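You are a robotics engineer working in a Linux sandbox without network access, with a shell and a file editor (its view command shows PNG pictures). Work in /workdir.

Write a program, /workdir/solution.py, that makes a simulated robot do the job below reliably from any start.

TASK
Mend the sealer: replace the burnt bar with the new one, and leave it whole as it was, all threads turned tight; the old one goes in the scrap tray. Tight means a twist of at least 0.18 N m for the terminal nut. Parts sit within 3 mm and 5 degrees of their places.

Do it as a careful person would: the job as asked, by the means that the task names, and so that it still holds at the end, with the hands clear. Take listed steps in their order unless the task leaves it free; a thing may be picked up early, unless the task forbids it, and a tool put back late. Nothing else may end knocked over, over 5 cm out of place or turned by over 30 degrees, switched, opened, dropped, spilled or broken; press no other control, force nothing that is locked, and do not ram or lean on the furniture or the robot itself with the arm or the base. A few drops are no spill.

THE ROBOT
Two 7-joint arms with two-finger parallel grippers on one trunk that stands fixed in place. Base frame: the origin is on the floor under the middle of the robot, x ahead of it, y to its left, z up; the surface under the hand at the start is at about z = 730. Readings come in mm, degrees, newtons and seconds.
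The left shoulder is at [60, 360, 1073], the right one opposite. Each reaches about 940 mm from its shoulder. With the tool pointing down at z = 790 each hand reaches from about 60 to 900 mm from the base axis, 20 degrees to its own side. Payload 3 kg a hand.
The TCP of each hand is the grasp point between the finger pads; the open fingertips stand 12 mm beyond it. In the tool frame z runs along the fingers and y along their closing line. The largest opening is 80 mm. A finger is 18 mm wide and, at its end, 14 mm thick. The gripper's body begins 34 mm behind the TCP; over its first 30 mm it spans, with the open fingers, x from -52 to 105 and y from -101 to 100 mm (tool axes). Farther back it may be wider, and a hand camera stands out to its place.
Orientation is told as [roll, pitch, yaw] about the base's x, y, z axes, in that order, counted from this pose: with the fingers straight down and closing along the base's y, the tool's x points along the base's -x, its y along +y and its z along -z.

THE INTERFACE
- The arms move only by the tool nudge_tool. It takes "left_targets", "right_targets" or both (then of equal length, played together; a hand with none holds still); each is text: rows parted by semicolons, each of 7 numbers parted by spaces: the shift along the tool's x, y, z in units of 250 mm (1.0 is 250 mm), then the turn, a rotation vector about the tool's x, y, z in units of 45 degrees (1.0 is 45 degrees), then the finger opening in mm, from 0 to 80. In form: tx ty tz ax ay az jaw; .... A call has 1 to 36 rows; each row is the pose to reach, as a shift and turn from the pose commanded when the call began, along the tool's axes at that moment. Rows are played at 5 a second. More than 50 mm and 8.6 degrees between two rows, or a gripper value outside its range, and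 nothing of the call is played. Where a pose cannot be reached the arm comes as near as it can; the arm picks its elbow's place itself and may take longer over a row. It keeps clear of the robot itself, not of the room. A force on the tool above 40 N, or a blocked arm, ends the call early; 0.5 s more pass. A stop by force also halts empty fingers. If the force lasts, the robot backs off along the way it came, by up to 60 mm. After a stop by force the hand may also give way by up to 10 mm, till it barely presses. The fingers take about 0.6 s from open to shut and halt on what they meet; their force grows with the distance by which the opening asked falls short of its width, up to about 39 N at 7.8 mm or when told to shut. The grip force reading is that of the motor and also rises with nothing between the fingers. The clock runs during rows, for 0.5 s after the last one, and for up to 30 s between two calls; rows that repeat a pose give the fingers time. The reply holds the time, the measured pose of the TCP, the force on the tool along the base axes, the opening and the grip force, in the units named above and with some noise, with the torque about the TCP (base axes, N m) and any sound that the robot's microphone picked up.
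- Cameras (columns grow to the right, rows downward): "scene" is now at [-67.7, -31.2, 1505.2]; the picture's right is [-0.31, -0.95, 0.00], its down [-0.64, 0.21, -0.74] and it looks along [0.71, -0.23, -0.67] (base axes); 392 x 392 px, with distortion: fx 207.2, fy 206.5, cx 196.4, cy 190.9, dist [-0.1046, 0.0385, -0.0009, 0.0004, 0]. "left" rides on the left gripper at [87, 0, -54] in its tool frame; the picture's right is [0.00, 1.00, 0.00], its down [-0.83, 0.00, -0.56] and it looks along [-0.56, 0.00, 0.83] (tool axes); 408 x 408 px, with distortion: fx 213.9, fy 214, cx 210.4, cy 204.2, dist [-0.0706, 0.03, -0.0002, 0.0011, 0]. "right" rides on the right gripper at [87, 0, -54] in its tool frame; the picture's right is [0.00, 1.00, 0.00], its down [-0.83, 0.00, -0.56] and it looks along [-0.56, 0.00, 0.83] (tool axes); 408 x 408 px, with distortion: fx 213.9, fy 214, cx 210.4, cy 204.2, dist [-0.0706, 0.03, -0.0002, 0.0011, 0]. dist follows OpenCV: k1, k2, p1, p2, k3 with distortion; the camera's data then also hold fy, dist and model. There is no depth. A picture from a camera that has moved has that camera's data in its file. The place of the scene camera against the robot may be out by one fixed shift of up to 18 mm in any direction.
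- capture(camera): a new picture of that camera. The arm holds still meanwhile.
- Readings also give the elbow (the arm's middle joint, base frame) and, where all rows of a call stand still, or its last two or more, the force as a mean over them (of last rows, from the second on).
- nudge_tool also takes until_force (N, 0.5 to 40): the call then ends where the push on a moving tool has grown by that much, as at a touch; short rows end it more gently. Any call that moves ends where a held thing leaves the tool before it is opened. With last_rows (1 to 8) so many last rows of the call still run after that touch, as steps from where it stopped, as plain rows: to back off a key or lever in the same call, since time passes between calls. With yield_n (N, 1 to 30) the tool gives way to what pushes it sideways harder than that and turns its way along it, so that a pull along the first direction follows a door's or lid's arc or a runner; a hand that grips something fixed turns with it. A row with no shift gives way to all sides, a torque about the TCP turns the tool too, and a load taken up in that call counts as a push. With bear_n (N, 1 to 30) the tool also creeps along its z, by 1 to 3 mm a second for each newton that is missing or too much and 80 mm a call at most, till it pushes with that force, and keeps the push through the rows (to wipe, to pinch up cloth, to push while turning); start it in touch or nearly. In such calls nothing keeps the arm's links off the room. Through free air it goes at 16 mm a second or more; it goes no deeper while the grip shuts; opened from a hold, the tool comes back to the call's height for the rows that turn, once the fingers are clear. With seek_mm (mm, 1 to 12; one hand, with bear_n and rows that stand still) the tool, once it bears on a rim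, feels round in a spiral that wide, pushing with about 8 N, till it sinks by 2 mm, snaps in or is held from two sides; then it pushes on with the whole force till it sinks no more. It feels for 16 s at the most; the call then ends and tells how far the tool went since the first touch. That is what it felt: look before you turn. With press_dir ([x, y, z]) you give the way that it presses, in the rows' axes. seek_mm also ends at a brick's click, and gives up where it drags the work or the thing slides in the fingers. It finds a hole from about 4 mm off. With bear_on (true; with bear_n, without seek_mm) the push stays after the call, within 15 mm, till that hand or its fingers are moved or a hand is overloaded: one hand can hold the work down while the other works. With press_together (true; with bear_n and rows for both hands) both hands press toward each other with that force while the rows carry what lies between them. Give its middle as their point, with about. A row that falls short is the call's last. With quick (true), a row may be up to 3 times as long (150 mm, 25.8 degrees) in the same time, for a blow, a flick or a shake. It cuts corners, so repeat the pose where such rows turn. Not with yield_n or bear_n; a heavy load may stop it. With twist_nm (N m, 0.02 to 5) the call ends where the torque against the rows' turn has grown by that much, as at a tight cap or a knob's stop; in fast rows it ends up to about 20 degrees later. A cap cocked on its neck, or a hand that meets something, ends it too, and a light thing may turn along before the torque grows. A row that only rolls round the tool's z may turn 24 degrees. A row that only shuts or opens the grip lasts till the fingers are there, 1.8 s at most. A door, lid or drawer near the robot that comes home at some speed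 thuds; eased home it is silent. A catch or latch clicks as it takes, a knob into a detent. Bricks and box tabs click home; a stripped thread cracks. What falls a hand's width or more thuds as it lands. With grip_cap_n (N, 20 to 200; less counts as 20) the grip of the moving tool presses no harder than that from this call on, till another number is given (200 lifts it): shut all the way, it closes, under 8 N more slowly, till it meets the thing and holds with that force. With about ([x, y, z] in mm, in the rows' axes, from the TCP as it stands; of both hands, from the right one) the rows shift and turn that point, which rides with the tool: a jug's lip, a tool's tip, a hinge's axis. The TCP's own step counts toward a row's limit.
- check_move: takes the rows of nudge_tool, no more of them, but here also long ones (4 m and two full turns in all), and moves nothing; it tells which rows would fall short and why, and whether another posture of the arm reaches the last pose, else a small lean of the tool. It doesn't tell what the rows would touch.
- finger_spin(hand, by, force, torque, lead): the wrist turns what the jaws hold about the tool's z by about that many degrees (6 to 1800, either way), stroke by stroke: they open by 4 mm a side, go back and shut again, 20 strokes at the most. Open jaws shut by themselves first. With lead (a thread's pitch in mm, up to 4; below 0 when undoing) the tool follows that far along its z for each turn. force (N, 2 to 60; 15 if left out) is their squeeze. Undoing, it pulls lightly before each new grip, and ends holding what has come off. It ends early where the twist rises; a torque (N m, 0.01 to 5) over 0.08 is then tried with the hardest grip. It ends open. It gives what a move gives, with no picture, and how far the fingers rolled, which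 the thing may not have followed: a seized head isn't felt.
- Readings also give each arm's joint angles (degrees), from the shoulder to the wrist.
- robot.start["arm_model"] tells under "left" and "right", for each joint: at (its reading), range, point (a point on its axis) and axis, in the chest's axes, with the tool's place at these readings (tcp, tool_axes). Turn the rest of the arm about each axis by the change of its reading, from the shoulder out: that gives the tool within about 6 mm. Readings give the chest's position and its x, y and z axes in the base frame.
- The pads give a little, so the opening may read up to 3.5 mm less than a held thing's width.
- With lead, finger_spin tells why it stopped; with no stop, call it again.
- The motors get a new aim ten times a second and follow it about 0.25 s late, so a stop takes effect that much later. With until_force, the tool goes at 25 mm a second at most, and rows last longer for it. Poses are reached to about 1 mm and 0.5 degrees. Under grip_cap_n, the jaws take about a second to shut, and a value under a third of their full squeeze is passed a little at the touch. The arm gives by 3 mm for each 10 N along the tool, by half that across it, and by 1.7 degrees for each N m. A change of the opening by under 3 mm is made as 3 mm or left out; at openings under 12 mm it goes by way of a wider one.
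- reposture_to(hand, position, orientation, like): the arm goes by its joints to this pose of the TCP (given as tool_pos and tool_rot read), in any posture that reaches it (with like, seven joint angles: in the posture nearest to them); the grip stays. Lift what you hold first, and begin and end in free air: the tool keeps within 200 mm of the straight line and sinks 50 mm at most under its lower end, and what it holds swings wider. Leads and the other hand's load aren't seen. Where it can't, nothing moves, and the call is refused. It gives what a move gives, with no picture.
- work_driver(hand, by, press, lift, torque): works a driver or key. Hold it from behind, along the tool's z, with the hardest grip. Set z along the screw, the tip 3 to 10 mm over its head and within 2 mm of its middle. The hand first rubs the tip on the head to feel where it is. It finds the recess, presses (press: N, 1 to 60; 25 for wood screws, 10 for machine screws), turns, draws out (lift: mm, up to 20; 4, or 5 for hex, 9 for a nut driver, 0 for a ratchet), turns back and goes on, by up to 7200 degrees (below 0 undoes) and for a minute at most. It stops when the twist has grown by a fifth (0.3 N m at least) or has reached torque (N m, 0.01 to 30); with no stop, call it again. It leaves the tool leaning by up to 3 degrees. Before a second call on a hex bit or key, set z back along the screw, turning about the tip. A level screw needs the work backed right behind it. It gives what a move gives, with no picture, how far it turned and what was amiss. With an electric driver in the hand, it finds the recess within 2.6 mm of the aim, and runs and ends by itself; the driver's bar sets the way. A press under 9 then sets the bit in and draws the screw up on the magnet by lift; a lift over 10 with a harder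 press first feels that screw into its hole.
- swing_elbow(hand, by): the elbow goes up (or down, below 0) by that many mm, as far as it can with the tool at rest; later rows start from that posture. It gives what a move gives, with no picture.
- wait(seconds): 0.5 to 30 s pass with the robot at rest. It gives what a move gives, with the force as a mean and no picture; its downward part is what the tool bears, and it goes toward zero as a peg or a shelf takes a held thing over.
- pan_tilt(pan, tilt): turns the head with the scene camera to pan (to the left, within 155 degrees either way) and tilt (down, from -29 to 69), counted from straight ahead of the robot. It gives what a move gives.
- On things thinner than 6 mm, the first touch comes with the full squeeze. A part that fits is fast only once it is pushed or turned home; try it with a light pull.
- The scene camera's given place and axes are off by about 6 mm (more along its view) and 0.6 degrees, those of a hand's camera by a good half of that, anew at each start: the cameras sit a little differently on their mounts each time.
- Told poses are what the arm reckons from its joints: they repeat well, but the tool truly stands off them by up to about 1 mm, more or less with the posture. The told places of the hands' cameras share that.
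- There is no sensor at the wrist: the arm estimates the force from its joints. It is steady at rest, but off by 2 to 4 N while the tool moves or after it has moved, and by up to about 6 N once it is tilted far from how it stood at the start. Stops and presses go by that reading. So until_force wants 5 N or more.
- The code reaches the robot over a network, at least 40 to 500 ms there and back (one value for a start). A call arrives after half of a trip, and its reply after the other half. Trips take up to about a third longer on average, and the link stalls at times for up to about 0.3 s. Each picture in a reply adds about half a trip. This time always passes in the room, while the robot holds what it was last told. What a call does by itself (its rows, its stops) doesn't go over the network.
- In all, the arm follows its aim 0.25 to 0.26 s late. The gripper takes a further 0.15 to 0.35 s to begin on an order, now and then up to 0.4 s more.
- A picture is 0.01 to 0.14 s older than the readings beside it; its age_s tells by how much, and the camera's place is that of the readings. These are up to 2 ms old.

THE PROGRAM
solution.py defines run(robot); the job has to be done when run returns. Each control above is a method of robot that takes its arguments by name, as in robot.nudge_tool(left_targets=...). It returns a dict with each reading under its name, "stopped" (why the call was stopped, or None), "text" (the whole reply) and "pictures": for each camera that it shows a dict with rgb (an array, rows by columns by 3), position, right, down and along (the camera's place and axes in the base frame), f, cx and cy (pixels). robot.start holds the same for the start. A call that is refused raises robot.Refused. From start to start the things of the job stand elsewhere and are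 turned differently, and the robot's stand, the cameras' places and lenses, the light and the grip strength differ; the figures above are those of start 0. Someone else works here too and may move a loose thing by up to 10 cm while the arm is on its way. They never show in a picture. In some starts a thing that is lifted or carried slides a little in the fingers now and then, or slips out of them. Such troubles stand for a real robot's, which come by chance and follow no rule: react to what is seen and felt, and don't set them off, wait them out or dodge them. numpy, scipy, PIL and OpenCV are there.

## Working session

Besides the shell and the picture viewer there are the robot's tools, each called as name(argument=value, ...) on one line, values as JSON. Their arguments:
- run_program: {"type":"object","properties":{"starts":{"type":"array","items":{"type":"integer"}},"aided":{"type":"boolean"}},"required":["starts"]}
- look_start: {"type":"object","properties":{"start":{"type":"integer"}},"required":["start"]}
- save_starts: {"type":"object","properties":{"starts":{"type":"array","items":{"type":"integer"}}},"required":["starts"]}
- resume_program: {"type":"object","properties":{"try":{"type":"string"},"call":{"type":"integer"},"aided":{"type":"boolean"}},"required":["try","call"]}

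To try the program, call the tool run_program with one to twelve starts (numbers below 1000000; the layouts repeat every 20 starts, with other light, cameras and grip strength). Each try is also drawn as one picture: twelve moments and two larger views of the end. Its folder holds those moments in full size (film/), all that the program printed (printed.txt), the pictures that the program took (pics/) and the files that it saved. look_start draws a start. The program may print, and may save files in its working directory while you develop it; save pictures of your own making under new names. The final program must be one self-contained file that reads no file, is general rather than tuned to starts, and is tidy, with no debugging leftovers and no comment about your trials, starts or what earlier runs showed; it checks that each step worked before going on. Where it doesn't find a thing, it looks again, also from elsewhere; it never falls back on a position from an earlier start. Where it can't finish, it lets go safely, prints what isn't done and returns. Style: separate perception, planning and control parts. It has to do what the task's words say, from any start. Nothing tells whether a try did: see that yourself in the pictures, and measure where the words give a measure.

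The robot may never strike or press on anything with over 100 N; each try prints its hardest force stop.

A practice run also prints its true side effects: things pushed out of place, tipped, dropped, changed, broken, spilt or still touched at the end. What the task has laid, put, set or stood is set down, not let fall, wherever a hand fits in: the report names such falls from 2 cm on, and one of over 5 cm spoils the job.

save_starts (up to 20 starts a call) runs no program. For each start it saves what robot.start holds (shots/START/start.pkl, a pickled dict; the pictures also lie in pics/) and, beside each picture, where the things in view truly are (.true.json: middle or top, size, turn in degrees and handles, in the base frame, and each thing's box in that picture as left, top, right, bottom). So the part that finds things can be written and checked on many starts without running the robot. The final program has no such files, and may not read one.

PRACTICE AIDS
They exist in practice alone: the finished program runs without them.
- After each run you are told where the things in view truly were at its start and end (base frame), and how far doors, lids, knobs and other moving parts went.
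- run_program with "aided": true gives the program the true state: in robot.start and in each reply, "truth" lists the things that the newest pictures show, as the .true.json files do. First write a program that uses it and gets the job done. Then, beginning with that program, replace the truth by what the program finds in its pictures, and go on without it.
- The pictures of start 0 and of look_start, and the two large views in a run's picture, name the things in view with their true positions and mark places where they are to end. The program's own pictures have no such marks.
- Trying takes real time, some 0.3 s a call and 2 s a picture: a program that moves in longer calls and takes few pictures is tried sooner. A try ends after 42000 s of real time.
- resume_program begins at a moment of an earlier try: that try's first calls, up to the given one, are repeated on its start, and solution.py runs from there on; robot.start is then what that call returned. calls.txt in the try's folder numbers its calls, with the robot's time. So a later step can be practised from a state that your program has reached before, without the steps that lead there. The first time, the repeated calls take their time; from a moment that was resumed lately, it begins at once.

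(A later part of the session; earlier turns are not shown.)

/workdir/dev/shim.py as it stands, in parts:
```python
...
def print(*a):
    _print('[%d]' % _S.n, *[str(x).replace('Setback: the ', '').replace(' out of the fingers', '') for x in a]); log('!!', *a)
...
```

```bash
cd /workdir && python3 - <<'E'
import re,glob,numpy as np
allseq=[]; free=[]
for f in sorted(glob.glob('/workdir/runs/03[4-7]_start*/trace.txt')):
    seq=[]
    def flush():
        global seq
        if len(seq)>8: allseq.append((f.split('/')[-2],seq))
        seq=[]
    for l in open(f):
        m=re.search(r' T (-?[\d.]+) w ([\d.]+)',l)
        if not m: continue
        who=l.split()[3]
        if who.startswith('tighten'): seq.append((float(m[1]),float(m[2])))
        elif 'tighten' in who: seq.append(None) if who.startswith('strokes') and seq else None
        else: flush()
    flush()
print(len(allseq))
for name,s in allseq[:16]:
    t=np.array([x[0] for x in s if x]); base=np.median(t[:25])
    print(name[4:],len(t),'base %.2f sd %.2f |'%(base,t[:25].std()),' '.join('/' if x is None else '%d'%round(100*(x[0]-base)) for x in s[-20:]))
M=np.array([[x[0] for x in s if x][-14:]-np.median([x[0] for x in s if x][:25]) for _,s in allseq if len(s)>30])
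print(M.mean(0).round(2)); print(np.sort(M[:,-3:].mean(1)).round(2)); print(np.sort([np.std([x[0] for x in s if x][:25]) for _,s in allseq]).round(2))
E
```

```text
25
start20 79 base 0.04 sd 0.05 | -13 -6 -6 -7 -4 -7 -1 -6 0 / -8 1 1 4 -12 -6 18 20 31 36
start20 31 base 0.01 sd 0.05 | -2 1 -7 -4 -9 1 -6 / 0 0 5 2 6 11 11 23 34 17 / 43
start21 79 base -0.02 sd 0.08 | 0 -4 4 -8 -13 -24 -20 -14 0 / -9 -12 1 11 16 22 15 23 30 61
start21 70 base -0.01 sd 0.09 | -8 -5 -18 2 -11 -5 -8 -4 0 / -9 -18 -17 9 -2 21 14 26 22 35
start24 78 base 0.04 sd 0.07 | 14 6 -2 -4 -4 -1 -8 -12 8 10 / 6 7 23 26 21 16 33 44 40
start24 62 base 0.04 sd 0.09 | / -6 -3 -10 -4 1 -8 -10 0 -3 1 -14 / -5 0 1 -2 27 20 32
start26 101 base 0.19 sd 0.08 | -9 -12 -23 -9 -13 -12 -12 -1 -1 -12 / 4 -16 -12 2 7 13 26 22 45
start26 64 base 0.14 sd 0.15 | -5 6 8 13 / -15 -15 -25 -10 -12 0 4 -17 -2 1 / 13 14 30 38
start28 57 base 0.09 sd 0.07 | -3 0 -26 -22 -2 -10 4 -6 / 13 2 14 18 24 14 12 -6 42 31 30
start28 39 base 0.09 sd 0.09 | 1 14 -3 2 -3 -5 2 -16 -17 0 / -7 0 -1 15 11 10 24 39 43
start29 76 base 0.06 sd 0.09 | -5 8 4 -5 5 -14 -8 14 -6 -6 0 16 / 9 9 8 -4 26 35 22
start29 59 base 0.01 sd 0.08 | 12 23 2 -5 3 16 -5 7 -3 -2 / 14 19 7 25 18 6 24 31 50
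start32 77 base 0.07 sd 0.06 | 10 7 7 7 1 4 1 2 8 12 8 / -4 1 0 22 17 34 37 49
start32 55 base 0.06 sd 0.09 | 4 1 8 / -3 -2 12 14 20 19 17 9 0 1 / 16 18 27 29 38
start47 99 base 0.07 sd 0.08 | -3 8 -1 -8 -6 6 0 7 -1 2 -3 -7 / 8 -6 -13 23 14 42 48
start47 78 base 0.11 sd 0.08 | / -9 -16 -8 -1 -2 -6 12 -1 18 16 / 21 34 18 0 0 27 19 50
[-0.04 -0.03 -0.02 -0.01  0.01  0.03  0.02  0.05  0.09  0.1   0.13  0.27
  0.31  0.42]
[0.26 0.27 0.28 0.28 0.28 0.29 0.31 0.31 0.31 0.32 0.32 0.33 0.34 0.34
 0.35 0.35 0.35 0.35 0.35 0.36 0.38 0.39 0.4  0.49]
[0.05 0.05 0.05 0.06 0.06 0.06 0.07 0.07 0.07 0.07 0.07 0.07 0.08 0.08
 0.08 0.08 0.08 0.08 0.08 0.09 0.09 0.09 0.09 0.09 0.15]
```

```bash
cd /workdir && cmp solution.py runs/044_start2005/solution.py && echo final && python3 - <<'E'
from PIL import Image, ImageDraw
S=[2005,2008,2011,2013,2015,2019,2001,2003,2009,2012,2014,2017]
W=Image.new('RGB',(1600,1600))
for i,s in enumerate(S):
    t=Image.open(f'/workdir/runs/044_start{s}/film.png').convert('RGB').crop((760,650,1160,950)).resize((533,400),Image.LANCZOS)
    ImageDraw.Draw(t).text((5,5),str(s),fill='white'); W.paste(t,((i%3)*533,(i//3)*400))
W.save('/workdir/v/final_ends.png')
E
```

```text
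final
```

View /workdir/v/final_ends.png

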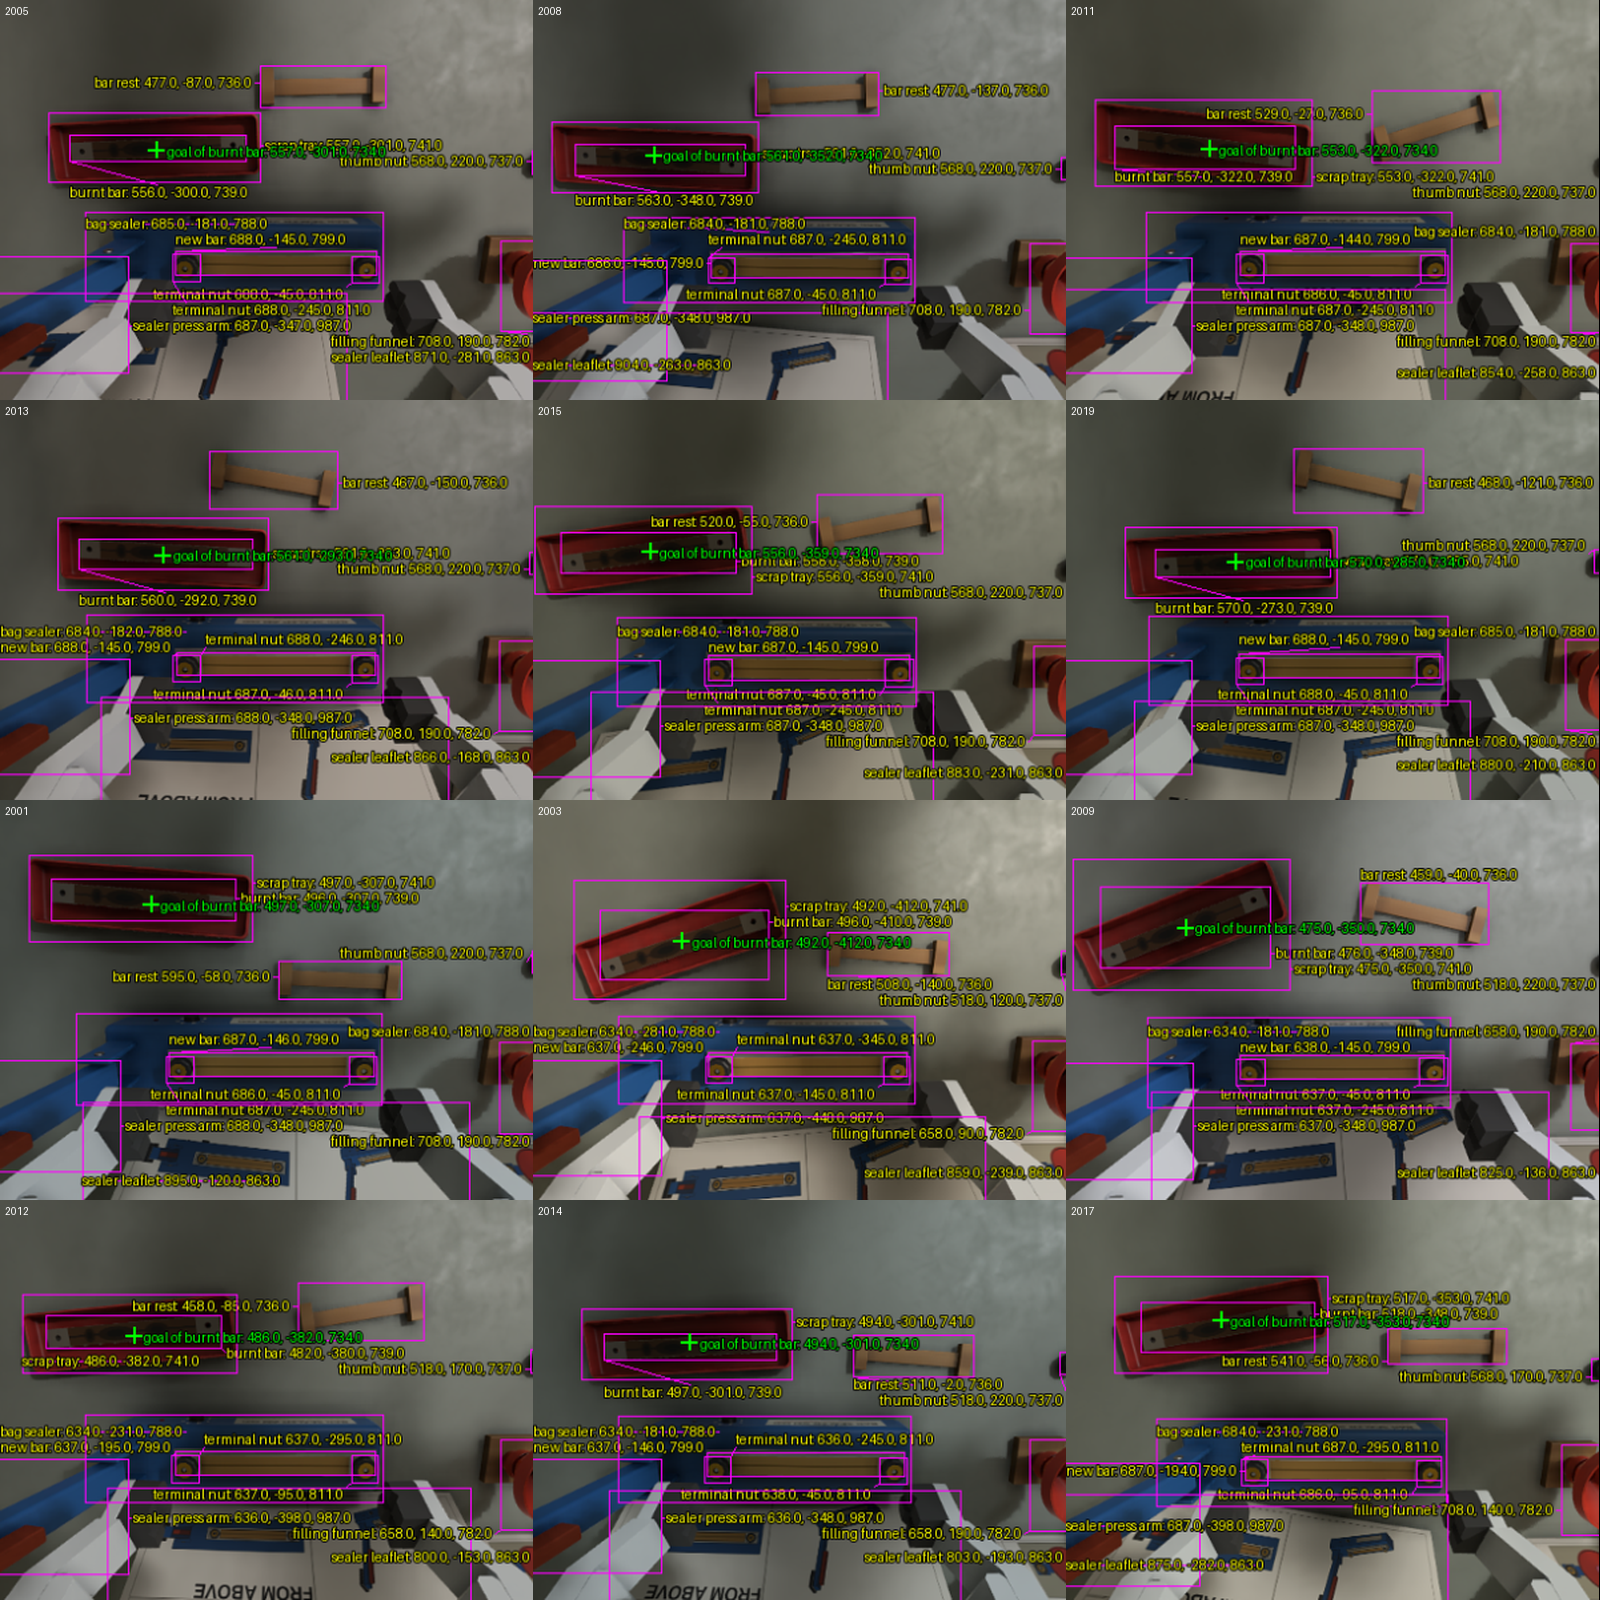

